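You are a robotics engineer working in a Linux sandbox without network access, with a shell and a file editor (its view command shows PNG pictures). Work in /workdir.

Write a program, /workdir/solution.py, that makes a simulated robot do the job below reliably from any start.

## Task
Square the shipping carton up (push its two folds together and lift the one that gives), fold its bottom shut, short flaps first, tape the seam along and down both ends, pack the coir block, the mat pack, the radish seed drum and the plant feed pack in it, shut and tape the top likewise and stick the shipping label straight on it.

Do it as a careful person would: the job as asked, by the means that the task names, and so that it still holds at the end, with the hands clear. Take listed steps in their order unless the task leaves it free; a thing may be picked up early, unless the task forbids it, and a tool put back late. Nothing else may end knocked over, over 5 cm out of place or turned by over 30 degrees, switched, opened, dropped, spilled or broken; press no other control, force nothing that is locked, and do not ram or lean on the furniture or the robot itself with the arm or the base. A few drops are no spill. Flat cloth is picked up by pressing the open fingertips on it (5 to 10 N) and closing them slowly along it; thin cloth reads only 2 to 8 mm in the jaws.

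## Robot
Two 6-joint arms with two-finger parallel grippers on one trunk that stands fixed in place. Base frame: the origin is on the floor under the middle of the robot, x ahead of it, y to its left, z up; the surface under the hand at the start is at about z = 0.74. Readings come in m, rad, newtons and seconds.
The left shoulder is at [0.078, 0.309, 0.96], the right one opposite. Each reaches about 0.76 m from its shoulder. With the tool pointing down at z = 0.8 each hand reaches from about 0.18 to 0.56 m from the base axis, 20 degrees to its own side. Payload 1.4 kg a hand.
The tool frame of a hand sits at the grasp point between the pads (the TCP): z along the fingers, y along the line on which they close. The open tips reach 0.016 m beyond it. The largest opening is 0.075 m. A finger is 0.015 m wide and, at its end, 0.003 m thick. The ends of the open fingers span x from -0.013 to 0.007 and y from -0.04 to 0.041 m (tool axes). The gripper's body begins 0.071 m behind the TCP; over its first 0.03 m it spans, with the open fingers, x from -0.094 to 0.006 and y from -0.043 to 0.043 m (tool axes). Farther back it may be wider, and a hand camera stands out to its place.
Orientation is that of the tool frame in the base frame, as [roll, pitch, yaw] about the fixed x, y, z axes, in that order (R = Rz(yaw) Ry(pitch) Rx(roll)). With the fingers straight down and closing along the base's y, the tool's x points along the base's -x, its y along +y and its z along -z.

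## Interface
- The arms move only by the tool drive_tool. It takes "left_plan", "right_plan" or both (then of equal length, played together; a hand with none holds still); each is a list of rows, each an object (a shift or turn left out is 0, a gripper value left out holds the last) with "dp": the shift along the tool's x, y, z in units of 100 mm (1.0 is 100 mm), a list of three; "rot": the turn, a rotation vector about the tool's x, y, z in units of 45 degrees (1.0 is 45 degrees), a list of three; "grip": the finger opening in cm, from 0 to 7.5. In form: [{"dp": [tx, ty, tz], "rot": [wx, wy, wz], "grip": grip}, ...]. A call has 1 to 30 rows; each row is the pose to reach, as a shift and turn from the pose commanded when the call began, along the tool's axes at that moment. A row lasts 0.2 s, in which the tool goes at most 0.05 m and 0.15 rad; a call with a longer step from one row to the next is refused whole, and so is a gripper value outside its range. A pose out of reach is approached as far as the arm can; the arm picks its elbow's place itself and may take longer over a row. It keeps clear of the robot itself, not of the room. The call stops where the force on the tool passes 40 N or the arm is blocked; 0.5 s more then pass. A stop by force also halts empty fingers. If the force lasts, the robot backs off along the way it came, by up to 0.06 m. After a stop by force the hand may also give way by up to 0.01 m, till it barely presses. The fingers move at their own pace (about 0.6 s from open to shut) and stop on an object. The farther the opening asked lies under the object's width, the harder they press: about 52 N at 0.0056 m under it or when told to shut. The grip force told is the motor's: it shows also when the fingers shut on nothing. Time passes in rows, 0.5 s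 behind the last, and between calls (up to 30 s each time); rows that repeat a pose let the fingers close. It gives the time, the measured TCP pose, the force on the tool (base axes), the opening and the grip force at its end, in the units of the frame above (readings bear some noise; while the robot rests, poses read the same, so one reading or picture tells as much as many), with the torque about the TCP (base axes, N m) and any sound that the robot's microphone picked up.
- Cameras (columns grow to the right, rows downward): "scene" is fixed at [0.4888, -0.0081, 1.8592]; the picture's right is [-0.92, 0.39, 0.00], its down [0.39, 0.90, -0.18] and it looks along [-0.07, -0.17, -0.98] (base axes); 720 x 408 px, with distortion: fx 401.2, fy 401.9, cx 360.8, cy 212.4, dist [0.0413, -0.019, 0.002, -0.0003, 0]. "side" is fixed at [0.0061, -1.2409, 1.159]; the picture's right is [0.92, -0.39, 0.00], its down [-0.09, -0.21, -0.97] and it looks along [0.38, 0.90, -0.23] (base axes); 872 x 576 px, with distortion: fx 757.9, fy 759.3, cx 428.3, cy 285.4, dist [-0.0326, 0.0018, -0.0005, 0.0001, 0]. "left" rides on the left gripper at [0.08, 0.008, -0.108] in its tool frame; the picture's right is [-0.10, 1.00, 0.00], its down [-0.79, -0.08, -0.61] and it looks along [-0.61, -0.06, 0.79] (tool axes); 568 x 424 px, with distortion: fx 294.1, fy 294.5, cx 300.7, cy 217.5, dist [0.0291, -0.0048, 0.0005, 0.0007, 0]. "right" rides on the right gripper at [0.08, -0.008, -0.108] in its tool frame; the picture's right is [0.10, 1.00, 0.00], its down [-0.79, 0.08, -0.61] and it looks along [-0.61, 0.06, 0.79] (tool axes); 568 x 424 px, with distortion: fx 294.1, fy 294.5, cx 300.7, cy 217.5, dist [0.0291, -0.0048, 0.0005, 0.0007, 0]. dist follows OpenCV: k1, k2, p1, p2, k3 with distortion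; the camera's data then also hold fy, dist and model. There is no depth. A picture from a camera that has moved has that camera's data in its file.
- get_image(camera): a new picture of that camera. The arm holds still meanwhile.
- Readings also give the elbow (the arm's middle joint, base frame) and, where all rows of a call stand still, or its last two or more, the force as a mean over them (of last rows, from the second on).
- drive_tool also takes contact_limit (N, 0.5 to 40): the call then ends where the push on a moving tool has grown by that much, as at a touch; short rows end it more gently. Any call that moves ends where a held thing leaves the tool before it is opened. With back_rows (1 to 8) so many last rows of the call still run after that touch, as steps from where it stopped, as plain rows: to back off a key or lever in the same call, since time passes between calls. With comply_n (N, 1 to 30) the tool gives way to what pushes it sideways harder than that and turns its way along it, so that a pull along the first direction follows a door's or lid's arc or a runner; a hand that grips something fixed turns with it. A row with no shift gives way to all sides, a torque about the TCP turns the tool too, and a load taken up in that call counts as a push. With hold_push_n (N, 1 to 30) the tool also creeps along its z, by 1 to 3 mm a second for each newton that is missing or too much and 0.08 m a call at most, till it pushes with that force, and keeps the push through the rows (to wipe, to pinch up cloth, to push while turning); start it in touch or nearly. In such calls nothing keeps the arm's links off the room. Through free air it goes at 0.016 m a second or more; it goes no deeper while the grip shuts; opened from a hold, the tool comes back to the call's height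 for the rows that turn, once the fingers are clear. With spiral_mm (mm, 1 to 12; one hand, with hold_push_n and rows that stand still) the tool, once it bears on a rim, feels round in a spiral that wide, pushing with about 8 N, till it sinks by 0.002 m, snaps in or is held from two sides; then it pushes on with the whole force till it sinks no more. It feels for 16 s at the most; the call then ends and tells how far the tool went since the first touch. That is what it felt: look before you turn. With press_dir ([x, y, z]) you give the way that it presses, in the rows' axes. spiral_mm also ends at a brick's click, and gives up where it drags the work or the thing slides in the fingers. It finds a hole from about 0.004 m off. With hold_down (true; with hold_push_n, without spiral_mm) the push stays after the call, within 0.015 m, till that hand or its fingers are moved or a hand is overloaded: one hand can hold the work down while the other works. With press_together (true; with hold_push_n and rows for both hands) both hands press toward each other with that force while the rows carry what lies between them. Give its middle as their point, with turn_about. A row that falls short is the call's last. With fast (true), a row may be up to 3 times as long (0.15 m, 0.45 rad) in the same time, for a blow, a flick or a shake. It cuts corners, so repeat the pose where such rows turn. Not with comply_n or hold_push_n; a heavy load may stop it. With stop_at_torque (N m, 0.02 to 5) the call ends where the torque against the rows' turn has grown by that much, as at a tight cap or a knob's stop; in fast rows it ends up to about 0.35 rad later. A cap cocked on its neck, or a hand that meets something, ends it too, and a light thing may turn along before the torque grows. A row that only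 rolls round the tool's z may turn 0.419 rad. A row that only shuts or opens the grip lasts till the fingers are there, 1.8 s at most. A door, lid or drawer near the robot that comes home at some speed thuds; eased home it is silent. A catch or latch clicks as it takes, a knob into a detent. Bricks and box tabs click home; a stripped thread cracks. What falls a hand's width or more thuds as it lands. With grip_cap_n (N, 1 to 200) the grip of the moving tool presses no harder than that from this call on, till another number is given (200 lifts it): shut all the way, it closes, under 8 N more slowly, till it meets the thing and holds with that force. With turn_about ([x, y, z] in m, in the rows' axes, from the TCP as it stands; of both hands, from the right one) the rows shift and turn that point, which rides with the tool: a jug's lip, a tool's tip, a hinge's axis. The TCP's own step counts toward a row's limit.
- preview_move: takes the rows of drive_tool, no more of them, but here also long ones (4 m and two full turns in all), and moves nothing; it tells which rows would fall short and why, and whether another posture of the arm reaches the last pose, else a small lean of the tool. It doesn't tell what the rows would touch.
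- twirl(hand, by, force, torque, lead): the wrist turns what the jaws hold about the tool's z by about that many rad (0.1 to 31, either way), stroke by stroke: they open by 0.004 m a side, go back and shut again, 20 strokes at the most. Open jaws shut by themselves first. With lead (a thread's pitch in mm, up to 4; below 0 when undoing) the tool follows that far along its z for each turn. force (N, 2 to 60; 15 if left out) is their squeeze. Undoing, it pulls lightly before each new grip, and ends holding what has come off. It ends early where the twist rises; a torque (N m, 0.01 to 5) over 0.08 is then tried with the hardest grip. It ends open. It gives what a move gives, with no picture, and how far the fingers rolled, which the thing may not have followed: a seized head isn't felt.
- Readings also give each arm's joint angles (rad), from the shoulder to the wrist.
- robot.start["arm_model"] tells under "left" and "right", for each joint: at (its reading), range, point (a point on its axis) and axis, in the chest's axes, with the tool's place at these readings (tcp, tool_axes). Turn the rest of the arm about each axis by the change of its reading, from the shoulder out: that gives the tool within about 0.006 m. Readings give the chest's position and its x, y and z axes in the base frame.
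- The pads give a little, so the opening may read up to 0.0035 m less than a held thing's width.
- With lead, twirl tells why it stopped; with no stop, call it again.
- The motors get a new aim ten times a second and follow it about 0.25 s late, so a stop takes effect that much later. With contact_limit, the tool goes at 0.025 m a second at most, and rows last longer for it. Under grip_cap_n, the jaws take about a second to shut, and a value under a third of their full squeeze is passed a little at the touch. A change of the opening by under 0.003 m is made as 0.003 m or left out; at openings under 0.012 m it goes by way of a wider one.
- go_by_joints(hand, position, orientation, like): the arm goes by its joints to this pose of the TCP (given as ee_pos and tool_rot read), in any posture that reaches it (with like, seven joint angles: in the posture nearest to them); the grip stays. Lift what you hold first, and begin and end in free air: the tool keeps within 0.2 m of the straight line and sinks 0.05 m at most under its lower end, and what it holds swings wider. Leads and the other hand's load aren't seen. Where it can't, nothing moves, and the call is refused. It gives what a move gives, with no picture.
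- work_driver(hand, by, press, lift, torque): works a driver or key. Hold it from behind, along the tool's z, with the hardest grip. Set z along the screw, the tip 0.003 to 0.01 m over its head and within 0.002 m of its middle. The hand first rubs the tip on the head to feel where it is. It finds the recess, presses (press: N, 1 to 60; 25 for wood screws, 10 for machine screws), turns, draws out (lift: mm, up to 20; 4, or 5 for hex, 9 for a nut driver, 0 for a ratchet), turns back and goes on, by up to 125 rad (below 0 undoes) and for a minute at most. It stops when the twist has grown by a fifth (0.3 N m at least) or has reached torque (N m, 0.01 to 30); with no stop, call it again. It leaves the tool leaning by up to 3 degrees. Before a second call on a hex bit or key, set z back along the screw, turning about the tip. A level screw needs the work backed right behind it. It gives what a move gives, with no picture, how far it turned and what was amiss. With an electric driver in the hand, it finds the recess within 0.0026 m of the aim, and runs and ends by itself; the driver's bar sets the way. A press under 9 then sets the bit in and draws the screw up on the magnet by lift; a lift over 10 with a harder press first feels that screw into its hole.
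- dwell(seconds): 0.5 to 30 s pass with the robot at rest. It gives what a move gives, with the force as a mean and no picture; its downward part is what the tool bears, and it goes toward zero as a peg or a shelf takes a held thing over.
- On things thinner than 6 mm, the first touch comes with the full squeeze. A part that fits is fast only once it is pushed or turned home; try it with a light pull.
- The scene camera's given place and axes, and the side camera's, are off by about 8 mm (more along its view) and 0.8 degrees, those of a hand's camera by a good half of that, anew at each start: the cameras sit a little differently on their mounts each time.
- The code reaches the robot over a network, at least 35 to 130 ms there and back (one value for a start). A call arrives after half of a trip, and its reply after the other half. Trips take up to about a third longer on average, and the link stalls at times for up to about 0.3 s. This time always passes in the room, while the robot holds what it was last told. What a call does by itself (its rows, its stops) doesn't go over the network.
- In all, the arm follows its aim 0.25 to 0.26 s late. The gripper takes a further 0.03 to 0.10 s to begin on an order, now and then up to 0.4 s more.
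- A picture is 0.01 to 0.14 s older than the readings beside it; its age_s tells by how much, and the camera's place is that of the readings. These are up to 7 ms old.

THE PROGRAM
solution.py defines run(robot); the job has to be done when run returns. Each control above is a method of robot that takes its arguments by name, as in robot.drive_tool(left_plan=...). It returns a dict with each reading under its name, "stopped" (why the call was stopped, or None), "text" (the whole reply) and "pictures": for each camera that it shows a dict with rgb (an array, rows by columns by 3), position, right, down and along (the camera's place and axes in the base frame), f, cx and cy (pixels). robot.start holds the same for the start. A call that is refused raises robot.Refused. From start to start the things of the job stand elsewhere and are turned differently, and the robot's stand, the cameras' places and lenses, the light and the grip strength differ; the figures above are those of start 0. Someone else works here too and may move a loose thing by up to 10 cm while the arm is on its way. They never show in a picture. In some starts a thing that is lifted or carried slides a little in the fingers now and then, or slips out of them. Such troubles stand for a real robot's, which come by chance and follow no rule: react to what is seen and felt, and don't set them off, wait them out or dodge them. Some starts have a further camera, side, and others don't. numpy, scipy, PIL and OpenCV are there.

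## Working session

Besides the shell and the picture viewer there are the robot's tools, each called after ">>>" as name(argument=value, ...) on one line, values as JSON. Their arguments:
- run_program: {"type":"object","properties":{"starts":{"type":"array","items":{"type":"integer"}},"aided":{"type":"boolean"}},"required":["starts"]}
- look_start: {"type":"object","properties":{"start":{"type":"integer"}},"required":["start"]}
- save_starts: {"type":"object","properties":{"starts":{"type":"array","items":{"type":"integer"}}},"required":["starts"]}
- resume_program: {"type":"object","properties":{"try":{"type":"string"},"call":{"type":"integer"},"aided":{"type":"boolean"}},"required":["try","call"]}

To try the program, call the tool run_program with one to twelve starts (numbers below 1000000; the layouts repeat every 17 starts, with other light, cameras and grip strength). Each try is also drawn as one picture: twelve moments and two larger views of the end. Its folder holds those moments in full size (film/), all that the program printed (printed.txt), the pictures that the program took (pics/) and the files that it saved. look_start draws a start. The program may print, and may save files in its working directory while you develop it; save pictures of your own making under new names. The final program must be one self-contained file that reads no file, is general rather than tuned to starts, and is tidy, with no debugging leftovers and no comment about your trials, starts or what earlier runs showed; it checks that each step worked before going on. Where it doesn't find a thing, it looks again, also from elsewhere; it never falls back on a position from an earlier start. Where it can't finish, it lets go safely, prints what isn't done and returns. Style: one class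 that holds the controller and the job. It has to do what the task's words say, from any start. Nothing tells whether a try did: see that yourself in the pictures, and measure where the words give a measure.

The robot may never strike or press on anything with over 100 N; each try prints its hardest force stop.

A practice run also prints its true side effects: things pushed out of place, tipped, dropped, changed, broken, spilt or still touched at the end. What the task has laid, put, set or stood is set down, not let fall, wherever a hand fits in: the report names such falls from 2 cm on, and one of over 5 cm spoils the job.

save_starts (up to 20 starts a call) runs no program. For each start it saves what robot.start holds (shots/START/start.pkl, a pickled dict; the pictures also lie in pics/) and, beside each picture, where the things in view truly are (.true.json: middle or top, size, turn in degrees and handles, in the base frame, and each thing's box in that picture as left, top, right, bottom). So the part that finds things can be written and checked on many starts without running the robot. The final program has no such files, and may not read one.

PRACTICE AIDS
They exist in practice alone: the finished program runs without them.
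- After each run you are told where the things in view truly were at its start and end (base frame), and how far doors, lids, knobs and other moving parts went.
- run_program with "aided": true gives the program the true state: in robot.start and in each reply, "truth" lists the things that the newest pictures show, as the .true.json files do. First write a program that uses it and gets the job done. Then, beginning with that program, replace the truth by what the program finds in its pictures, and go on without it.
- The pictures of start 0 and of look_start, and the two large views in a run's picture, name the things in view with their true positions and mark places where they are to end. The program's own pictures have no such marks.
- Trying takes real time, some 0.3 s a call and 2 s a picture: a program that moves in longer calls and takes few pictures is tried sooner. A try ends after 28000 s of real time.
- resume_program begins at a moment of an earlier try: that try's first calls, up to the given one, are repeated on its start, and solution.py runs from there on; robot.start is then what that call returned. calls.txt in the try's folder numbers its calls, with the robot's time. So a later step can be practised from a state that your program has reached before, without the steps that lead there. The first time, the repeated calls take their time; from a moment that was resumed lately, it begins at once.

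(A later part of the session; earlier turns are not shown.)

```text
truly, at the start (base frame, m): shipping carton middle [0.524, -0.202, 0.745], turned -132.0 degrees; coir block middle [0.466, 0.05, 0.759], turned -96.0 degrees; shipping carton inside top [0.491, -0.172, 0.822], turned -132.0 degrees; mat pack middle [0.65, 0.02, 0.757], turned -40.0 degrees; radish seed drum middle [0.59, -0.411, 0.765], turned 154.0 degrees; plant feed pack middle [0.67, -0.48, 0.764], turned 170.0 degrees; shipping label middle [0.692, 0.147, 0.818], turned -76.0 degrees; shipping carton back bottom flap middle [0.357, -0.253, 0.754], turned to 0.0 degrees (shut 90.0, open 0.0); shipping carton right bottom flap middle [0.34, -0.278, 0.747], turned to -0.0 degrees (shut 90.0, open 0.0); shipping carton back wall middle [0.423, -0.313, 0.754], turned to 178.0 degrees (shut 90.0, open 0.0); shipping carton front bottom flap middle [0.458, -0.142, 0.745], turned to 0.0 degrees (shut 90.0, open 0.0); shipping carton back top flap middle [0.489, -0.373, 0.754], turned to 0.0 degrees (shut 90.0, open 0.0); shipping carton left bottom flap middle [0.481, -0.123, 0.751], turned to 0.0 degrees (shut 90.0, open 0.0); shipping carton left wall middle [0.544, -0.18, 0.751], turned to 2.0 degrees (shut 90.0, open 0.0); shipping carton front top flap middle [0.59, -0.262, 0.745], turned to 0.0 degrees (shut 90.0, open 0.0); shipping carton left top flap middle [0.607, -0.237, 0.751], turned to 0.0 degrees (shut 90.0, open 0.0)
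truly, at the end (base frame, m): shipping carton middle [0.403, -0.103, 0.795], turned 157.0 degrees; coir block middle [0.489, -0.082, 0.766], turned 67.0 degrees; shipping carton inside top [0.432, -0.033, 0.751], turned 157.0 degrees; mat pack middle [0.37, -0.022, 0.764], turned 66.0 degrees; radish seed drum middle [0.444, -0.009, 0.769], turned 94.0 degrees; plant feed pack middle [0.416, -0.079, 0.768], turned -114.0 degrees; shipping label middle [0.441, -0.011, 0.848], turned -112.0 degrees; green tape gun middle [0.411, -0.638, 0.772], turned 13.0 degrees
truly, parts that move: shipping carton back bottom flap turns from 90 (shut) to 0 (open) degrees: 0 at the start, -6.1 to 90.5 on the way, 90 at the end; shipping carton right bottom flap turns from 90 (shut) to 0 (open) degrees: -0 at the start, -0 to 151.3 on the way, 89.7 at the end; shipping carton back wall turns from 90 (shut) to 0 (open) degrees: 178 at the start, 45 to 178 on the way, 89.2 at the end; shipping carton front bottom flap turns from 90 (shut) to 0 (open) degrees: 0 at the start, -2 to 90.5 on the way, 90 at the end; shipping carton back top flap turns from 90 (shut) to 0 (open) degrees: 0 at the start, -1.5 to 90.4 on the way, 90.3 at the end; shipping carton left bottom flap turns from 90 (shut) to 0 (open) degrees: 0 at the start, 0 to 152.4 on the way, 89.7 at the end; shipping carton left wall turns from 90 (shut) to 0 (open) degrees: 2 at the start, 2 to 135 on the way, 90.8 at the end; shipping carton front top flap turns from 90 (shut) to 0 (open) degrees: 0 at the start, -4.8 to 90.4 on the way, 90.3 at the end
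While moving the plant feed pack aside: the plant feed pack has moved.
The carton is packed, taped and labelled.

start 199: the program ran to its end; ended at 1343 s after 779 calls; force stops 0; side effects: none; picture: runs/118_start199/film.png
truly, at the start (base frame, m): shipping carton middle [0.415, -0.01, 0.742], turned -89.0 degrees; coir block middle [0.475, 0.163, 0.757], turned -179.0 degrees; shipping carton inside top [0.371, -0.011, 0.819], turned -89.0 degrees; mat pack middle [0.62, 0.004, 0.755], turned 102.0 degrees; radish seed drum middle [0.506, -0.35, 0.763], turned 34.0 degrees; plant feed pack middle [0.653, -0.276, 0.762], turned 137.0 degrees; shipping label middle [0.408, 0.3, 0.816], turned -89.0 degrees; shipping carton back bottom flap middle [0.33, -0.162, 0.752], turned to 0.0 degrees (shut 90.0, open 0.0); shipping carton right bottom flap middle [0.334, -0.192, 0.745], turned to -0.0 degrees (shut 90.0, open 0.0); shipping carton left bottom flap middle [0.33, 0.018, 0.749], turned to 0.0 degrees (shut 90.0, open 0.0); shipping carton back wall middle [0.418, -0.16, 0.752], turned to 178.0 degrees (shut 90.0, open 0.0); shipping carton front bottom flap middle [0.326, -0.012, 0.742], turned to 0.0 degrees (shut 90.0, open 0.0); shipping carton right wall middle [0.419, -0.19, 0.745], turned to 2.0 degrees (shut 90.0, open 0.0); shipping carton left wall middle [0.415, 0.02, 0.749], turned to 2.0 degrees (shut 90.0, open 0.0); label feeder middle [0.434, 0.3, 0.778], turned -89.0 degrees; shipping carton back top flap middle [0.507, -0.158, 0.752], turned to 0.0 degrees (shut 90.0, open 0.0)
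truly, at the end (base frame, m): shipping carton middle [0.383, -0.099, 0.793], turned 157.0 degrees; coir block middle [0.465, -0.066, 0.764], turned -111.0 degrees; shipping carton inside top [0.413, -0.028, 0.748], turned 157.0 degrees; mat pack middle [0.347, -0.016, 0.762], turned -116.0 degrees; radish seed drum middle [0.424, 0.002, 0.766], turned -178.0 degrees; plant feed pack middle [0.4, -0.064, 0.765], turned 158.0 degrees; shipping label middle [0.423, -0.011, 0.846], turned -112.0 degrees
truly, parts that move: shipping carton back bottom flap turns from 90 (shut) to 0 (open) degrees: 0 at the start, -10.1 to 90.5 on the way, 90 at the end; shipping carton right bottom flap turns from 90 (shut) to 0 (open) degrees: -0 at the start, -0 to 153.4 on the way, 89.7 at the end; shipping carton left bottom flap turns from 90 (shut) to 0 (open) degrees: 0 at the start, 0 to 155 on the way, 89.7 at the end; shipping carton back wall turns from 90 (shut) to 0 (open) degrees: 178 at the start, 45 to 178 on the way, 88.8 at the end; shipping carton front bottom flap turns from 90 (shut) to 0 (open) degrees: 0 at the start, -2.1 to 90.6 on the way, 90 at the end; shipping carton right wall turns from 90 (shut) to 0 (open) degrees: 2 at the start, 2 to 135 on the way, 91.2 at the end; shipping carton left wall turns from 90 (shut) to 0 (open) degrees: 2 at the start, 2 to 135 on the way, 91.2 at the end; shipping carton back top flap turns from 90 (shut) to 0 (open) degrees: 0 at the start, -1.3 to 90.4 on the way, 90.3 at the end
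While packing the plant feed pack: a move was cut short: stopped in row 5 (right hand): the held thing left the tool; the commanded pose is now the measured one.
The carton is packed, taped and labelled.
```

```bash
cd /workdir && cp -r src old/src118 && cp solution.py old/final118.py; sed -n 60,360p src/30_control.py; sed -n 120,215p runs/118_start195/calls.txt | tr '\n' ';' | sed 's/drive_tool/D/g; s/get_image/I/g; s/ s / /g'; ls runs/118_start195/pics | grep png | sed -n 30,75p | tr '\n' ' '
```

```text
        return (torque + (joint_torques(q, hand, arm.contact, push) if np.any(push) else 0)) / STIFFNESS

    def move(self, speed=0.12, joints=False, hold=0, **ways):
        """Moves one or both hands through their ways, in straight lines or by the joints."""
        ways = {hand: way if isinstance(way, list) else [way] for hand, way in ways.items()}
        legs = max(map(len, ways.values()))
        for hand, given in ways.items():
            ways[hand] = [self.aim(hand)]
            for way in given + given[-1:] * (legs - len(given)):
                ways[hand].append(way if way.grip is not None else way._replace(grip=ways[hand][-1].grip))

        def state(hand, at):
            leg, error = min(int(at), legs - 1), self.arms[hand].error
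            (a, b), part = ways[hand][leg:leg + 2], at - leg
            if joints:
                q, room = true_inverse(b.p, b.R, hand, error)
                first = true_inverse(a.p, a.R, hand, error)[0] if leg else self.arms[hand].q
                q = first + part * (q - first)
            else:
                q, room = true_inverse(a.p + part * (b.p - a.p), a.R @ spin(part * unspin(a.R.T @ b.R)), hand, error)
            if room < -0.03:
                raise Trouble(f"the {hand} hand cannot reach that far")
            return q, a.grip + part * (b.grip - a.grip), a.push + part * (b.push - a.push)

        if self.rehearsal:
            return self.imagine({hand: [state(hand, leg + 1) for leg in range(legs)] for hand in ways})
        marks, spans = np.linspace(0, legs, 4 * legs + 1), 0.01
        for hand in ways:
            q = np.array([q + self.spring_offset(hand, q, push) / 2 for q, _, push in (state(hand, m) for m in marks)])
            p, R = forward(q, hand)
            turns = np.maximum(norm(unspin(np.swapaxes(R[:-1], 1, 2) @ R[1:])), np.abs(np.diff(q, axis=0)).max(1) / 1.5)
            spans = np.maximum(spans, np.maximum(norm(np.diff(p, axis=0)) / speed, turns / min(0.62, 0.2 + 3 * speed)))
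        times = np.r_[0, np.cumsum(spans)]
        pace = np.r_[0.6, np.ones(max(0, int(np.ceil(times[-1] / 0.2 - 1.6)))), 0.7, 0.3, np.zeros(hold)]
        steps = np.interp(np.cumsum(pace) / pace.sum() * times[-1], times, marks)
        self.play({hand: [state(hand, at) for at in steps] for hand in ways})

    def play(self, states, **options):
        """Drives through rows of (joint angles, grip, push), leading each joint by its friction."""
        if self.rehearsal:
            return self.imagine(states)
        paths = {hand: [] for hand in states}
        for row in zip(*states.values()):
            ends, cuts = {}, 1
            for hand, (q, grip, push) in zip(states, row):
                arm = self.arms[hand]
                arm.slack = np.clip(arm.slack + np.clip((q - arm.q) / (0.15 * DEG), -1.2, 1.2), -1, 1)
                arm.bias = arm.bias * np.exp(-np.abs(q - arm.q).max() / 0.3)
                lead = q + arm.slack * arm.lag + arm.bias + self.spring_offset(hand, q, push)
                p, R = forward(np.clip(lead, Q_LOW + vec(0, 0, 0.3, 0, 0, 0) + 0.01, Q_HIGH - 0.01), hand)
                p0, R0 = (paths[hand] or [arm.command])[-1][:2]
                turn = unspin(R0.T @ R)
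                ends[hand] = p0, R0, p - p0, turn, None if grip == arm.grip and not options else grip
                cuts = max(cuts, int(max(norm(p - p0) / 0.049, norm(turn) / 0.146)) + 1)
                arm.q, arm.grip, arm.push = q, grip, push
            for hand, (p, R, shift, turn, grip) in ends.items():
                paths[hand] += [(p + shift * k / cuts, R @ spin(turn * k / cuts), grip) for k in range(1, cuts + 1)]
        count = max(map(len, paths.values()))
        for chunk in np.array_split(np.arange(count), -(-count // 30)):
            self.send({hand: [path[k] for k in chunk] for hand, path in paths.items()}, options)

    def send(self, paths, options):
        plans = {}
        for hand, path in paths.items():
            p0, R0 = self.arms[hand].command
            plans[hand + "_plan"] = [
                {"dp": (R0.T @ (p - p0) * 10).tolist(), "rot": (unspin(R0.T @ R) / (45 * DEG)).tolist(),
                 **({} if grip is None else {"grip": float(np.clip(100 * grip, 0, 7.5))})} for p, R, grip in path]
        try:
            self.reading = self.robot.drive_tool(**plans, **options)
        except self.robot.Refused as refusal:
            raise Trouble(f"a move was refused: {refusal}") from None
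        self.heard += str(self.reading.get("heard", ""))
        fault = self.reading["stopped"] or next((key for key in self.reading if "out of reach" in key), None)
        for hand, path in paths.items():
            self.arms[hand].command = path[-1][:2]
        if not fault:
            return
        for hand, arm in self.arms.items():
            stopped = hand in paths or f"({hand} hand)" in fault
            arm.in_step = stopped and "left the tool" in fault and "measured one" in fault
            if stopped:
                arm.command, arm.q = self.read_pose(hand), self.joints(hand)
                arm.slack, arm.bias, arm.push = np.zeros(6), np.zeros(6), ZERO
        raise Trouble(f"a move was cut short: {fault}")

    def resync(self, hand):
        """After a stop, makes the robot's commanded pose a known one again. Needs free air."""
        arm = self.arms[hand]
        p, R = forward(arm.q, hand)
        try:
            self.reading = self.robot.go_by_joints(hand=hand, position=p.tolist(), like=np.insert(arm.q, 2, 0).tolist(),
                                                   orientation=Rotation.from_matrix(R).as_euler("xyz").tolist())
        except self.robot.Refused:
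            return
        arm.command, arm.in_step = (p, R), not self.reading["stopped"]

    def settle(self, *hands):
        """Takes out what the joints of free hands still lag behind."""
        for hand in hands:
            arm = self.arms[hand]
            miss = arm.q - self.joints(hand)
            way = np.sign(miss) * (np.abs(miss) > 0.12 * DEG)
            arm.bias = arm.bias + miss * (way * arm.slack > 0.9)
            arm.slack = np.where(way != 0, way, arm.slack)
        self.play({hand: [(self.arms[hand].q, self.arms[hand].grip, self.arms[hand].push)] * 2 for hand in hands})

    def shift(self, hand, by, speed=0.12, push=ZERO, grip=None):
        aim = self.aim(hand)
        self.move(speed, **{hand: Way(aim.p + by, aim.R, grip, push)})

    def set_grip(self, hand, opening, force=200):
        """Opens or shuts the fingers; whether they then hold something is for the caller to check."""
        arm = self.arms[hand]
        with suppress(Trouble):
            self.play({hand: [(arm.q, opening, arm.push)]}, grip_cap_n=force)

    def wait(self, seconds):
        if not self.rehearsal:
            self.reading = self.robot.dwell(seconds=seconds)

    # ------------------------------------------------------------ planning

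    def rehearse(self, steps, choice, cost=0.0):
        """Goes through steps in thought, on a table without the goods. Tells how awkward they are and what they sweep."""
        twin = copy(self)
        twin.arms, twin.things = deepcopy(self.arms), {name: thing for name, thing in self.things.items() if name not in GOODS}
        twin.rehearsal = run = Record(room=1, gap=1, apart=1, balls=[], boxes=[], carton=self.things["carton"], choice=choice)
        steps(twin, choice)
        balls = np.vstack(run.balls)
        lack = np.maximum(1 - vec(run.room / 0.13, run.gap / 0.015, run.apart / 0.015), 0)
        return changed(run, cost=cost + 5 * lack @ lack, balls=balls[balls[:, 2] - balls[:, 3] < self.table_z + 0.08])

    def imagine(self, states):
        run = self.rehearsal
        for hand, rows in states.items():
            arm = self.arms[hand]
            q = np.array([row[0] for row in rows])
            arm.q, arm.grip, arm.push = rows[-1]
            balls = self.balls(hand, q)
            run.room = min(run.room, true_inverse(*true_forward(q, hand, arm.error), hand, arm.error)[1].min())
            run.gap = min(run.gap, self.clearance(hand, balls, ignore=("table", "carton", "gun", "arm")).min())
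            run.balls.append(balls.reshape(-1, 4))
        run.apart = min(run.apart, ball_gap(self.balls("left"), self.balls("right")))
        self.imagine_carton()

    def imagine_carton(self):
        run, carton = self.rehearsal, self.things["carton"]
        if carton is run.carton:
            return
        run.carton, boxes = carton, solid(carton)
        points = np.vstack([lattice(box, 5) for box in boxes])
        run.gap = min(run.gap, self.inside_table(carton.p) - 0.05 - 0.03 * abs(carton.R[2, 1]) + max(points[:, 2].min() - self.table_z, 0),
                      *[box_distance(points, box).min() for box in ROBOT_BODY + solid(self.things["feeder"]) + solid(self.things["leaflet"])])
        run.boxes += boxes

    def note(self, name, *stages):
        """Keeps track of the poses that a thing goes through."""
        for stage in stages:
            self.things[name] = stage
            if self.rehearsal:
                self.imagine_carton()

    def zone_gap(self, points):
        """How far points are from what the steps to come will sweep."""
        gap = np.ones(points.shape[:-1])
        for zone in self.zones.values():
            for box in zone.boxes:
                gap = np.minimum(gap, box_distance(points, box))
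            for ball in zone.balls:
                gap = np.minimum(gap, norm(points - ball[:3]) - ball[3])
        return gap

    def free_room(self, points, ignore):
        boxes = [box for name, thing in self.things.items() if name not in ignore for box in solid(thing)]
        return np.min([self.inside_table(points), *[box_distance(points, box) for box in boxes]], 0)

    def inside_table(self, points, margins=0.0):
        return (TABLE / 2 + margins - np.abs((points - self.table.p) @ self.table.R)[..., :2]).min(-1)

    def balls(self, hand, q=None, grip=None):
        """Balls that fill an arm and what it holds; those of the fingers and of the held thing come last."""
        arm = self.arms[hand]
        local = link_balls(hand, self.gap(hand) if grip is None else grip)
        local[-1] = np.vstack([local[-1], arm.held])
        parts = []
        q = inverse(*true_forward(arm.q if q is None else q, hand, arm.error), hand)[0]
        for (origin, R), part in zip(links(q, hand), local):
            centres = origin[..., None, :] + part[:, :3] @ np.swapaxes(R, -1, -2)
            parts.append(np.concatenate([centres, np.broadcast_to(part[:, 3:], centres[..., :1].shape)], -1))
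        return np.concatenate(parts, -2)

    def clearance(self, *arguments, **options):
        return self.gaps(*arguments, **options).min(-1)

    def gaps(self, hand, balls, touch=(), ignore=(), extra=()):
        """Gaps to each part of the surroundings. The fingers and what they hold may meet the things named in touch."""
        centres, radii = balls[..., :3], balls[..., 3]
        blunt = balls.shape[-2] - FINGER_BALLS - len(self.arms[hand].held)
        gaps = [(box_distance(centres[..., 5:, :], box) - radii[..., 5:]).min(-1) - 0.005 for box in ROBOT_BODY]
        if "table" not in ignore:
            gaps.append((centres[..., 2] - radii - self.table_z)[..., :blunt if "table" in touch else None].min(-1) + 0.005)
        solids = [(box, name in touch) for name, thing in self.things.items() if name not in ignore
                  for box in solid(thing)] + [(box, True) for box in extra]
        for box, touched in solids:
            some = slice(5, blunt if touched else None)
            gaps.append((box_distance(centres[..., some, :], box) - radii[..., some]).min(-1))
        if "arm" not in ignore:
            gaps.append(ball_gap(balls, self.balls(OTHER[hand])) - 0.01)
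        return np.stack(gaps, -1)

    def rate(self, hand, p, R, grip=0.0, cost=0.0, touch=(), ignore=(), extra=None, ample=0.03, spare=0.3):
        """Costs of candidate runs of tool poses (candidates by steps); extra holds further boxes for each step."""
        p, R = np.broadcast_to(p, R.shape[:-1]), R
        q, room = true_inverse(p, R, hand, self.arms[hand].error)
        room = room.min(1) - (np.abs(np.diff(q, axis=1)).max((1, 2), initial=0) > 1.5)
        cost = cost + 4 * np.maximum(1 - room / spare, 0) ** 2
        keep = np.flatnonzero(room > 0.03)
        if not len(keep):
            raise Trouble(f"no pose of the {hand} hand reaches there")
        keep = keep[np.argsort(cost[keep])[:min(600, 2000 // q.shape[1])]]
        balls = self.balls(hand, q[keep], grip)
        if extra is None:
            gap = self.clearance(hand, balls, touch, ignore).min(1)
        else:
            gap = np.min([self.clearance(hand, balls[:, k], touch, ignore, more) for k, more in enumerate(extra)], 0)
        cost = cost[keep] + 6 * np.maximum(1 - gap / ample, 0) ** 2
        return [Record(index=keep[k], cost=cost[k], gap=gap[k], room=room[keep[k]], balls=balls[k],
                       ways=[Way(*pose) for pose in zip(p[keep[k]], R[keep[k]])]) for k in np.argsort(cost)[:60]]

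    def easer(self, hand, ways, pitches, skews=(0,), tilts=(0,)):
        """A function that turns poses about the fingertips, as little as the arm needs to get through the given ones."""
        skew, tilt, pitch = grid(skews, tilts, pitches)
        before, after = rot(Z, skew), rot(X, tilt) @ rot(Y, pitch)
        R = before[:, None] @ np.array([way.R for way in ways]) @ after[:, None]
        k = self.rate(hand, np.array([way.p + way.R @ TIP for way in ways]) - R @ TIP, R, ways[0].grip,
                      (skew ** 2 + tilt ** 2 + pitch ** 2 / 2) / 20 ** 2, ignore=("table", "carton", "arm"), ample=0.02, spare=0.2)[0].index
        return lambda way: by_tip(way.p + way.R @ TIP, before[k] @ way.R @ after[k], way.grip, way.push)

    def route(self, hand, goal, grip):
        """Joint angles on a clear way to the goal."""
        start, random = self.arms[hand].q, np.random.default_rng(self.seed)
        ends = self.gaps(hand, self.balls(hand, np.array([start, goal]), grip))

        def clear(q, want):
            need = np.minimum(*(np.minimum(gap, max(gap.min(), 0.004)) - 0.004 + want * norm(q - end)[:, None] for gap, end in zip(ends, (start, goal))))
            return (self.gaps(hand, self.balls(hand, q, grip)) > np.minimum(need, want)).all(-1)

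        def passable(a, b, want):
            return clear(np.linspace(a, b, 4 + int(np.abs(b - a).max() / 0.07)), want).all()

        for want in (0.03, 0.02, 0.008):
            if passable(start, goal, want):
                return [goal]
            vias = start + random.uniform(-0.4, 1.4, (500, 1)).clip(0, 1) * (goal - start)
            vias = vias + random.uniform(0.08, 0.6, (500, 1)) * random.normal(vec(0, -0.9, 0, 0, 0, 0), 0.8, (500, 6))
            vias = np.clip(vias, Q_LOW + vec(0.1, 0.1, 0.5, 0.1, 0.1, 0.1), Q_HIGH - 0.1)
            p, R = forward(vias, hand)
            vias = vias[(p[:, 0] > 0.05) & (np.abs(p[:, 1]) < 0.75) & (p[:, 2] < 1.35) & (norm(inverse(p, R, hand)[0] - vias) < 0.01)]
            nodes = np.vstack([start, goal, vias[clear(vias, want)][:150]])
            lengths, checked = norm((nodes[:, None] - nodes) * vec(1, 1, 1, 0.7, 0.7, 0.7)) + 0.2, set()
            for _ in range(400):
                before, path = dijkstra(lengths, indices=1, return_predecessors=True)[1], [0]
                while path[-1] > 1 or len(path) == 1:
                    path.append(before[path[-1]])
                if path[-1] < 0:
                    break
                for a, b in sorted(set(zip(path, path[1:])) - checked, key=min):
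                    if not passable(nodes[a], nodes[b], want):
                        lengths[a, b] = lengths[b, a] = np.inf
                        break
                    checked.add((a, b))
                else:
                    return list(nodes[path[1:]])
        raise Trouble(f"no clear way for the {hand} hand")

    def travel(self, **goals):
        """Brings one hand, or one after the other, through free air to a pose."""
        for hand, goal in goals.items():
            arm = self.arms[hand]
            q, room = true_inverse(goal.p, goal.R, hand, arm.error)
            if room < 0:
                raise Trouble(f"the {hand} hand cannot reach that far")
            if not arm.in_step:
                self.resync(hand)
            route = [q] if self.rehearsal else self.route(hand, q, max(self.gap(hand), goal.grip or 0))
            ways = [Way(*true_forward(via, hand, arm.error)) for via in route[:-1]] + [goal]
            self.move(0.21, joints=True, **{hand: ways})

    def make_way(self, hand, balls):
        if ball_gap(self.balls(hand), balls).min() < 0.08:
            self.stow(hand, outward=20)

    def stow(self, *hands, outward=75):
        """Folds arms away to their sides."""
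        for hand in hands:
            q = vec(-outward * DEG, -0.35, 2.0, 0.9, np.pi / 2, 0)
            if np.abs(q - self.arms[hand].q).max() > 0.05:
                self.travel(**{hand: Way(*true_forward(q, hand, self.arms[hand].error))})
120 258.8 D;121 260.6 D;122 262.2 D;123 265.6 D;124 270.9 D;125 271.9 dwell;126 271.9 I;127 273.0 dwell;128 273.1 I;129 273.1 I;130 306.6 D;131 307.7 dwell;132 307.7 I;133 307.8 I;134 310.0 D;135 311.0 D;136 311.9 D;137 313.7 D;138 315.5 D;139 317.5 D;140 318.8 D;141 319.8 D;142 321.4 D;143 325.0 D;144 326.2 D;145 327.3 dwell;146 327.3 I;147 328.4 dwell;148 328.5 I;149 328.6 I;150 361.5 D;151 363.7 D;152 364.8 dwell;153 364.8 I;154 365.9 dwell;155 365.9 I;156 366.0 I;157 368.3 D;158 374.3 D;159 376.6 D;160 378.9 D;161 382.1 D;162 383.1 dwell;163 383.2 I;164 384.2 dwell;165 384.3 I;166 384.4 I;167 416.7 D;168 419.6 D;169 420.8 D;170 421.7 D;171 423.2 D;172 424.0 go_by_joints;173 425.2 D;174 426.1 D;175 427.1 D;176 427.9 go_by_joints;177 428.6 go_by_joints;178 432.2 D;179 435.4 D;180 438.3 D;181 441.1 D;182 442.1 dwell;183 442.2 I;184 443.2 dwell;185 443.3 I;186 443.4 I;187 475.7 D;188 478.4 D;189 479.6 D;190 480.5 D;191 482.1 D;192 482.9 go_by_joints;193 484.0 D;194 485.0 D;195 485.9 D;196 486.7 go_by_joints;197 487.5 go_by_joints;198 491.1 D;199 494.2 D;200 497.0 D;201 499.8 D;202 500.9 dwell;203 500.9 I;204 502.0 dwell;205 502.1 I;206 502.1 I;207 534.5 D;208 536.8 D;209 538.0 D;210 538.9 D;211 540.5 D;212 541.3 go_by_joints;213 542.4 D;214 543.4 D;215 544.3 D;097_left.png 098_scene.png 120_left.png 122_right.png 123_scene.png 127_scene.png 130_left.png 134_left.png 135_scene.png 150_left.png 152_right.png 153_scene.png 157_right.png 158_scene.png 172_left.png 174_right.png 175_scene.png 180_left.png 182_right.png 183_scene.png 190_left.png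 192_right.png 193_scene.png 212_left.png 214_right.png 215_scene.png 234_left.png 236_right.png 237_scene.png 255_left.png 257_right.png 258_scene.png 276_left.png 278_right.png 279_scene.png 297_left.png 299_right.png 300_scene.png 316_left.png 318_right.png 319_scene.png 337_left.png 339_right.png 340_scene.png 358_left.png 360_right.png 
```

View /workdir/runs/118_start195/film.png

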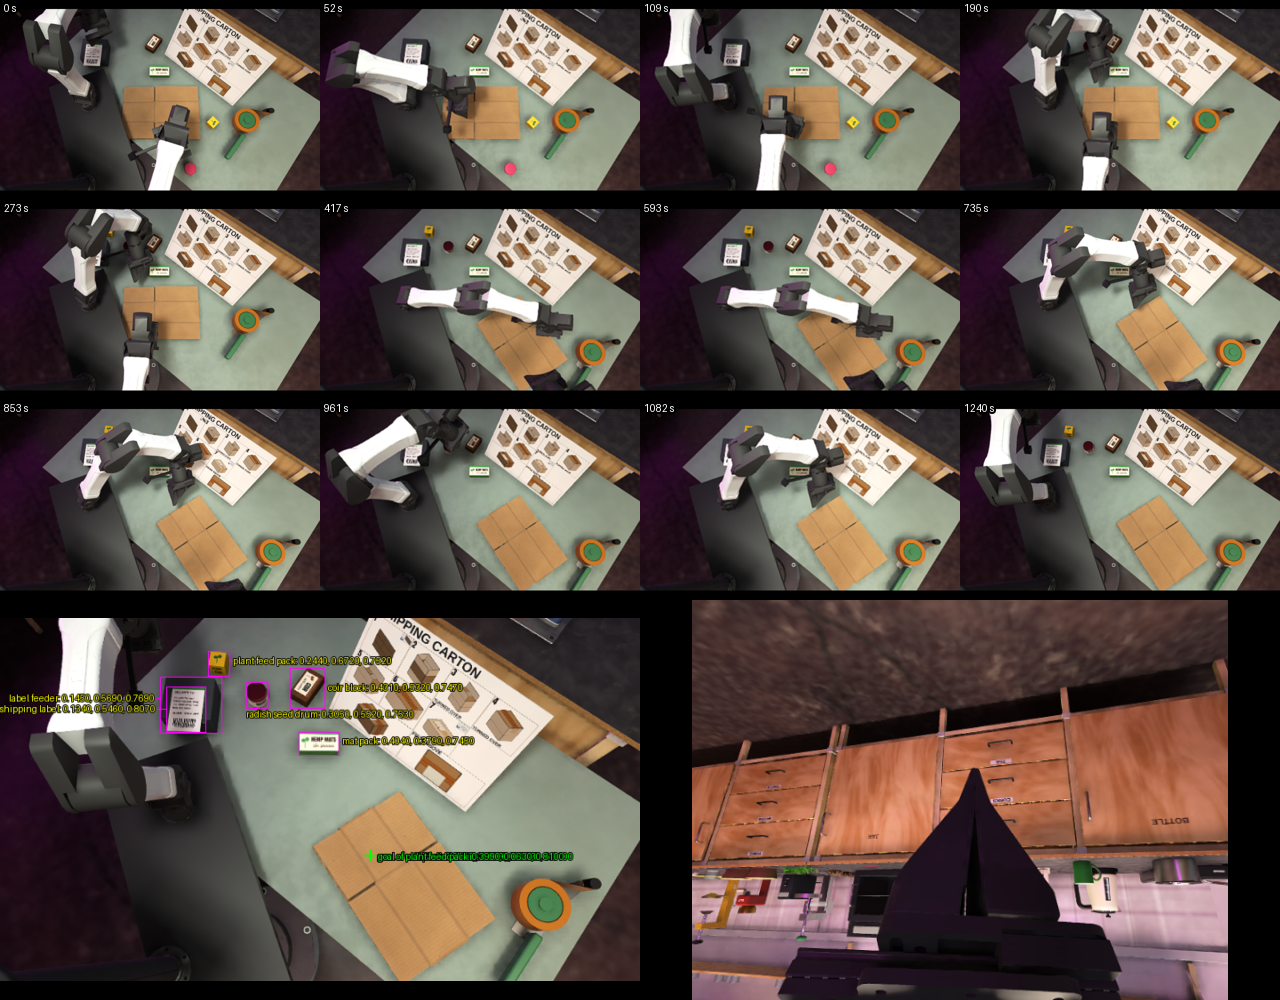

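>>> save_starts(starts=[195,193])

```text
shots/195: start.pkl, pics/000_scene.true.json, pics/000_right.true.json, pics/000_left.true.json, pics/000_side.true.json
shots/193: start.pkl, pics/000_scene.true.json, pics/000_right.true.json, pics/000_left.true.json, pics/000_side.true.json
```

```bash
cd /workdir && cat > /tmp/d.py <<'EOF'
import sys; sys.path.insert(0,'/workdir')
from off import *
import off; off.QUIET=[1]
r='118_start195'
s,V=replay_survey(195,r)
sets={'leaflet':(V,V[:2])}
old=s.spot('leaflet',V[:2])
for name in LOOKS:
    if name!='carton': print(s.tell_spot(name,s.spot_best(name,*sets.get(name,(V[:2],V))),0))
print('scene-only',s.tell_spot('leaflet',old,0))
print('carton',s.things['carton'].p,heading(s.things['carton'].R[:,0]))
pickle.dump((vars(s)|{'robot':None},old),open('/tmp/s195.pk','wb'))
EOF
cat > /tmp/e.py <<'EOF'
import sys; sys.path.insert(0,'/workdir')
from off import *
import off; off.QUIET=[]
st,old=pickle.load(open('/tmp/s195.pk','rb')); s=Dev.__new__(Dev); vars(s).update(st)
if len(sys.argv)>1: s.things['leaflet']=old
s.plan_work(); s.plan_squaring()
c=s.things['carton']; R=rot(Z,-78); s.things['carton']=c=changed(c,R=R,p=vec(0.442,0.072,c.p[2])+0.075*R[:,0])
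s.tries['sliding the carton']=1
try:
    b=s.rehearse(Packer.squaring_steps,c); print('here',b.cost,b.room,b.gap,b.apart,b.why)
except Trouble as t: print('here',t,traceback.format_exc()[-900:])
s.plan_squaring()
EOF
export OMP_NUM_THREADS=1; python3 /tmp/d.py | tail -12; (python3 /tmp/e.py old > /tmp/e_old.txt 2>&1 &); python3 /tmp/e.py 2>&1 | tail -30; sleep 3; echo OLD; tail -30 /tmp/e_old.txt; for d in runs/*_start{59,76,93,110,127,144,161}; do echo $d; grep -h "   work\|   squaring" $d/log.txt | uniq | cut -c1-200 | head -5; done
```

```text
fit 0.8674878686076894 0.7334436975940173
leaflet [0.553 0.273 0.733] 28 score 0.81 seen 0.93 0
table [0.406 0.179 0.733] 48 score 0.63 seen 0.60 0
feeder [0.147 0.572 0.733] 66 score 0.89 seen 0.98 0
gun [ 0.583 -0.079  0.762] 30 score 1.02 seen 1.00 0
coir block [0.431 0.534 0.733] -144 score 0.80 seen 1.00 0
mat pack [0.404 0.378 0.733] -23 score 0.95 seen 1.00 0
radish seed drum [ 0.362 -0.091  0.733] 92 score 1.02 seen 1.00 0
plant feed pack [0.538 0.055 0.733] -67 score 0.93 seen 1.00 0
scene-only leaflet [0.554 0.273 0.733] 28 score 0.83 seen 0.90 0
carton [0.34  0.189 0.739] -21.07729777126944
   work [0.425, 0.03] -17.0 1.61 0.118 0.009 0.009 {'c': (0.109, 88, '425,30,860'), 'r': 'lr tumble:1500', 'a': 'lr fold_pair:1535', 'g': 'rl guide_gun:1700'}
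   squaring [0.46, -0.0, 0.739] -80.0 2.104 1.052 0.186 0.017 0.041 {'r': 'l carry_carton:1462', 'g': 'l carry_carton:1455', 'a': 'lr lay_out:1335', 'c': (0.028, 2, '370,142,739')}
here 0.0 0.19726858145826376 0.01636159402030757 0.1805164257091818 {'g': 'l carry_carton:1455', 'a': 'lr bend:1379', 'r': 'l carry_carton:1462', 'c': (0.037, 30, '453,18,774')}
   squaring [0.458, -0.001, 0.739] -78.0 0.0 -1.5 0.197 0.016 0.181 {'g': 'l carry_carton:1455', 'a': 'lr bend:1379', 'r': 'l carry_carton:1462', 'c': (0.037, 30, '453,18,774')}
OLD
   work [0.425, 0.03] -17.0 1.61 0.118 0.009 0.009 {'c': (0.11, 88, '425,30,860'), 'r': 'lr tumble:1500', 'a': 'lr fold_pair:1535', 'g': 'rl guide_gun:1700'}
   squaring [0.46, -0.0, 0.739] -80.0 2.104 1.052 0.186 0.017 0.041 {'r': 'l carry_carton:1462', 'g': 'l carry_carton:1455', 'a': 'lr lay_out:1335', 'c': (0.029, 2, '370,142,739')}
here 0.0 0.19726858145826376 0.01636159402030757 0.1805164257091818 {'g': 'l carry_carton:1455', 'a': 'lr bend:1379', 'r': 'l carry_carton:1462', 'c': (0.039, 30, '453,18,774')}
   squaring [0.458, -0.001, 0.739] -78.0 0.0 -1.5 0.197 0.016 0.181 {'g': 'l carry_carton:1455', 'a': 'lr bend:1379', 'r': 'l carry_carton:1462', 'c': (0.039, 30, '453,18,774')}
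runs/103_start59
   work [0.44, 0.06] -22.0 1.21 0.105 0.012 0.009 {'c': (0.101, 88, '440,60,867'), 'r': 'lr tumble:1479', 'a': 'lr fold_pair:1514', 'g': 'rl guide_gun:1679'}
   squaring [0.37, 0.16, 0.746] 80.0 1.898 0.95 0.128 0.016 0.033 {'r': 'r carry_carton:1434', 'g': 'lr lay_out:1314', 'a': 'lr lay_out:1315', 'c': (0.016, 2, '362,167,746')}
   squaring [0.37, 0.16, 0.748] 80.0 1.896 0.949 0.128 0.016 0.033 {'r': 'r carry_carton:1434', 'g': 'lr lay_out:1314', 'a': 'lr lay_out:1315', 'c': (0.016, 1, '362,167,748')}
   squaring [0.37, 0.16, 0.747] 80.0 1.895 0.949 0.128 0.016 0.033 {'r': 'r carry_carton:1434', 'g': 'lr lay_out:1314', 'a': 'lr lay_out:1315', 'c': (0.016, 1, '362,167,747')}
   squaring [0.37, 0.16, 0.746] 80.0 1.894 0.948 0.128 0.016 0.033 {'r': 'r carry_carton:1434', 'g': 'lr lay_out:1314', 'a': 'lr lay_out:1315', 'c': (0.016, 1, '362,167,746')}
runs/106_start76
   work [0.425, 0.03] -17.0 1.492 0.141 0.009 0.009 {'c': (0.098, 88, '425,30,873'), 'r': 'lr tumble:1480', 'a': 'lr fold_pair:1515', 'g': 'l tumble:1476'}
   squaring [0.37, 0.16, 0.752] 80.0 1.905 0.971 0.122 0.017 0.033 {'r': 'r carry_carton:1435', 'g': 'lr lay_out:1315', 'a': 'lr lay_out:1318', 'c': (0.017, 2, '362,168,752')}
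   squaring [0.37, 0.16, 0.753] 80.0 1.9 0.968 0.122 0.017 0.033 {'r': 'r carry_carton:1435', 'g': 'lr lay_out:1315', 'a': 'lr lay_out:1318', 'c': (0.017, 1, '362,167,753')}
   squaring [0.37, 0.16, 0.753] 80.0 1.898 0.967 0.122 0.017 0.033 {'r': 'r carry_carton:1435', 'g': 'lr lay_out:1315', 'a': 'lr lay_out:1318', 'c': (0.017, 1, '362,167,753')}
   squaring [0.37, 0.16, 0.754] 80.0 1.902 0.969 0.122 0.017 0.033 {'r': 'r carry_carton:1435', 'g': 'lr lay_out:1315', 'a': 'lr lay_out:1318', 'c': (0.017, 1, '362,167,754')}
runs/107_start93
   work [0.425, 0.03] -17.0 1.657 0.11 0.009 0.009 {'c': (0.067, 88, '425,30,861'), 'r': 'lr tumble:1483', 'a': 'lr fold_pair:1518', 'g': 'rl guide_gun:1683'}
   squaring [0.46, -0.04, 0.74] -80.0 2.274 1.137 0.253 0.015 0.038 {'r': 'lr lay_out:1321', 'g': 'lr lay_out:1318', 'a': 'lr lay_out:1319', 'c': (0.015, 2, '371,133,740')}
   squaring [0.46, -0.04, 0.739] -80.0 2.274 1.137 0.256 0.016 0.038 {'r': 'lr lay_out:1321', 'g': 'l carry_carton:1438', 'a': 'lr lay_out:1321', 'c': (0.016, 2, '370,133,739')}
   squaring [0.46, -0.04, 0.741] -80.0 2.271 1.136 0.252 0.016 0.038 {'r': 'lr lay_out:1321', 'g': 'l carry_carton:1438', 'a': 'lr lay_out:1319', 'c': (0.016, 1, '370,132,741')}
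   squaring [0.46, -0.04, 0.74] -80.0 2.272 1.136 0.252 0.016 0.038 {'r': 'lr lay_out:1321', 'g': 'l carry_carton:1438', 'a': 'lr lay_out:1319', 'c': (0.016, 1, '370,132,740')}
runs/108_start110
   work [0.44, 0.09] -22.0 0.935 0.122 0.012 0.009 {'c': (0.075, 88, '440,90,862'), 'r': 'lr tumble:1488', 'a': 'lr fold_pair:1523', 'g': 'rl guide_gun:1688'}
   squaring [0.37, 0.16, 0.741] 80.0 1.888 0.963 0.122 0.015 0.046 {'r': 'r carry_carton:1443', 'g': 'lr lay_out:1323', 'a': 'r lay_out:1321', 'c': (0.015, 2, '363,167,741')}
   squaring [0.37, 0.16, 0.742] 80.0 1.885 0.961 0.122 0.015 0.045 {'r': 'r carry_carton:1443', 'g': 'lr lay_out:1323', 'a': 'r lay_out:1321', 'c': (0.015, 2, '363,167,742')}
   squaring [0.37, 0.16, 0.741] 80.0 1.885 0.961 0.122 0.015 0.045 {'r': 'r carry_carton:1443', 'g': 'lr lay_out:1323', 'a': 'r lay_out:1321', 'c': (0.015, 2, '363,167,741')}
   squaring [0.37, 0.16, 0.742] 80.0 1.888 0.963 0.122 0.015 0.046 {'r': 'r carry_carton:1443', 'g': 'lr lay_out:1323', 'a': 'r lay_out:1321', 'c': (0.015, 2, '363,167,742')}
runs/110_start127
   work [0.425, 0.03] -17.0 1.404 0.118 0.01 0.009 {'c': (0.098, 88, '425,30,863'), 'r': 'lr tumble:1489', 'a': 'lr fold_pair:1524', 'g': 'rl guide_gun:1689'}
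   squaring [0.37, 0.16, 0.742] 80.0 1.891 0.95 0.126 0.016 0.046 {'r': 'r carry_carton:1444', 'g': 'lr lay_out:1324', 'a': 'lr lay_out:1324', 'c': (0.016, 2, '362,167,742')}
   squaring [0.37, 0.16, 0.743] 80.0 1.887 0.948 0.126 0.016 0.045 {'r': 'r carry_carton:1444', 'g': 'lr lay_out:1324', 'a': 'r lay_out:1322', 'c': (0.016, 1, '362,167,743')}
   squaring [0.37, 0.16, 0.743] 80.0 1.885 0.947 0.126 0.016 0.045 {'r': 'r carry_carton:1444', 'g': 'lr lay_out:1324', 'a': 'r lay_out:1322', 'c': (0.016, 1, '362,167,743')}
   squaring [0.37, 0.16, 0.744] 80.0 1.889 0.949 0.126 0.016 0.046 {'r': 'r carry_carton:1444', 'g': 'lr lay_out:1324', 'a': 'r lay_out:1322', 'c': (0.016, 2, '362,167,744')}
runs/111_start144
   work [0.425, 0.03] -17.0 1.225 0.14 0.01 0.009 {'c': (0.097, 88, '425,30,869'), 'r': 'rl guide_gun:1689', 'a': 'lr fold_pair:1524', 'g': 'rl guide_gun:1689'}
   squaring [0.37, 0.16, 0.748] 80.0 1.895 0.951 0.126 0.019 0.033 {'r': 'r carry_carton:1444', 'g': 'lr lay_out:1324', 'a': 'lr lay_out:1327', 'c': (0.019, 2, '362,167,748')}
   squaring [0.37, 0.16, 0.749] 80.0 1.894 0.951 0.126 0.019 0.033 {'r': 'r carry_carton:1444', 'g': 'lr lay_out:1324', 'a': 'lr lay_out:1325', 'c': (0.019, 2, '362,167,749')}
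   squaring [0.37, 0.16, 0.749] 80.0 1.898 0.953 0.126 0.019 0.033 {'r': 'r carry_carton:1444', 'g': 'lr lay_out:1324', 'a': 'lr lay_out:1325', 'c': (0.019, 2, '362,167,749')}
   squaring [0.37, 0.16, 0.749] 80.0 1.895 0.951 0.126 0.019 0.033 {'r': 'r carry_carton:1444', 'g': 'lr lay_out:1324', 'a': 'lr lay_out:1325', 'c': (0.019, 2, '362,167,749')}
runs/112_start161
   work [0.425, 0.03] -17.0 1.366 0.112 0.01 0.009 {'c': (0.095, 88, '425,30,876'), 'r': 'r tumble:1486', 'a': 'lr fold_pair:1525', 'g': 'l tumble:1486'}
   squaring [0.37, 0.16, 0.755] 80.0 1.891 0.956 0.124 0.019 0.033 {'r': 'r carry_carton:1445', 'g': 'lr lay_out:1325', 'a': 'lr lay_out:1326', 'c': (0.019, 2, '363,167,755')}
   squaring [0.37, 0.16, 0.757] 80.0 1.889 0.954 0.124 0.019 0.033 {'r': 'r carry_carton:1445', 'g': 'lr lay_out:1325', 'a': 'lr lay_out:1326', 'c': (0.019, 1, '362,167,757')}
   squaring [0.37, 0.16, 0.757] 80.0 1.889 0.955 0.124 0.019 0.033 {'r': 'r carry_carton:1445', 'g': 'lr lay_out:1325', 'a': 'lr lay_out:1326', 'c': (0.019, 1, '362,167,757')}
   squaring [0.37, 0.16, 0.757] 80.0 1.887 0.954 0.124 0.019 0.033 {'r': 'r carry_carton:1445', 'g': 'lr lay_out:1325', 'a': 'lr lay_out:1326', 'c': (0.019, 1, '362,167,757')}
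```

```bash
cd /workdir && cat > /tmp/e.py <<'EOF'
import sys; sys.path.insert(0,'/workdir')
from off import *
import off; off.QUIET=[]
st,old=pickle.load(open('/tmp/s195.pk','rb')); s=Packer.__new__(Packer); vars(s).update(st)
r='118_start195'
s.work=Record(spot=vec(0.425,0.03),yaw=-17)
s.things['radish seed drum'].p[:2]=(0.305,0.552); s.things['plant feed pack'].p[:2]=(0.244,0.672)
before=c=s.things['carton']; s.things['carton']=changed(c,R=rot(Z,-80),p=vec(0.46,0,c.p[2]))
ims=[]
for names in (('190_left','192_right','193_scene'),('212_left','214_right','215_scene')):
    V=[pv(s,r,n) for n in names]
    s.__class__=Packer; s.spot('gun',V[-1:]); s.find_carton(V,before); f=s.things['carton']; boxes=solid(f)
    for v in V[:2]: s.arms[v.camera].q=v.q
    for v in V:
        which,local,normal=outline(v,boxes); ims.append(dots(v.rgb.copy(),project(v,spots(boxes,which,local)),(0,255,0),2))
    s.__class__=Dev
    for spot in ((0.425,0.03),(0.44,0.06),(0.44,0.09),(0.425,0.06),(0.41,0.03),(0.41,0.09)):
      s.work.spot=vec(*spot)
      try:
        b=s.rehearse(Packer.squaring_steps,f); print(spot,'here',round(b.cost,2),round(b.room,3),round(b.gap,3),round(b.apart,3),b.why)
      except Trouble as t: print(spot,'here',t,s.where(t))
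mont(ims,3,480)
EOF
export OMP_NUM_THREADS=1; python3 /tmp/e.py 2>&1 | tail -30 | cut -c1-220
```

```text
   spot gun [ 0.617 -0.24   0.762] 29 score 0.91 seen 0.89 True
   guesses [np.float64(0.68), np.float64(0.02), np.float64(0.68), np.float64(0.69), np.float64(0.76), np.float64(0.25), np.float64(0.08)] 0.761
   carton [0.46  0.001 0.739] [[0.21, 0.98, 0.0], [-0.98, 0.21, 0.0], [0.0, 0.0, 1.0]] angle 2 score 0.76
(0.425, 0.03) here no pose of the right hand reaches there rehearse:2390 rehearse:790 squaring_steps:2177 carry_carton:1451 cheapest:302 cheapest:296 <lambda>:1451 cheapest:302 cheapest:296 plan:1446 rate:881
(0.44, 0.06) here no pose of the right hand reaches there rehearse:2390 rehearse:790 squaring_steps:2177 carry_carton:1451 cheapest:302 cheapest:296 <lambda>:1451 cheapest:302 cheapest:296 plan:1446 rate:881
(0.44, 0.09) here no pose of the right hand reaches there rehearse:2390 rehearse:790 squaring_steps:2177 carry_carton:1451 cheapest:302 cheapest:296 <lambda>:1451 cheapest:302 cheapest:296 plan:1446 rate:881
(0.425, 0.06) here no pose of the right hand reaches there rehearse:2390 rehearse:790 squaring_steps:2177 carry_carton:1451 cheapest:302 cheapest:296 <lambda>:1451 cheapest:302 cheapest:296 plan:1446 rate:881
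(0.41, 0.03) here no pose of the right hand reaches there rehearse:2390 rehearse:790 squaring_steps:2177 carry_carton:1451 cheapest:302 cheapest:296 <lambda>:1451 cheapest:302 cheapest:296 plan:1446 rate:881
(0.41, 0.09) here no pose of the right hand reaches there rehearse:2390 rehearse:790 squaring_steps:2177 carry_carton:1451 cheapest:302 cheapest:296 <lambda>:1451 cheapest:302 cheapest:296 plan:1446 rate:881
   spot gun [ 0.625 -0.241  0.762] 34 score 0.83 seen 0.89 True
   carton [0.458 0.    0.74 ] [[0.2, 0.98, 0.0], [-0.98, 0.2, 0.0], [0.0, 0.0, 1.0]] angle 2 score 0.80
(0.425, 0.03) here no pose of the right hand reaches there rehearse:2390 rehearse:790 squaring_steps:2177 carry_carton:1451 cheapest:302 cheapest:296 <lambda>:1451 cheapest:302 cheapest:296 plan:1446 rate:881
(0.44, 0.06) here no pose of the right hand reaches there rehearse:2390 rehearse:790 squaring_steps:2177 carry_carton:1451 cheapest:302 cheapest:296 <lambda>:1451 cheapest:302 cheapest:296 plan:1446 rate:881
(0.44, 0.09) here no pose of the right hand reaches there rehearse:2390 rehearse:790 squaring_steps:2177 carry_carton:1451 cheapest:302 cheapest:296 <lambda>:1451 cheapest:302 cheapest:296 plan:1446 rate:881
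(0.425, 0.06) here no pose of the right hand reaches there rehearse:2390 rehearse:790 squaring_steps:2177 carry_carton:1451 cheapest:302 cheapest:296 <lambda>:1451 cheapest:302 cheapest:296 plan:1446 rate:881
(0.41, 0.03) here no pose of the right hand reaches there rehearse:2390 rehearse:790 squaring_steps:2177 carry_carton:1451 cheapest:302 cheapest:296 <lambda>:1451 cheapest:302 cheapest:296 plan:1446 rate:881
(0.41, 0.09) here no pose of the right hand reaches there rehearse:2390 rehearse:790 squaring_steps:2177 carry_carton:1451 cheapest:302 cheapest:296 <lambda>:1451 cheapest:302 cheapest:296 plan:1446 rate:881
```

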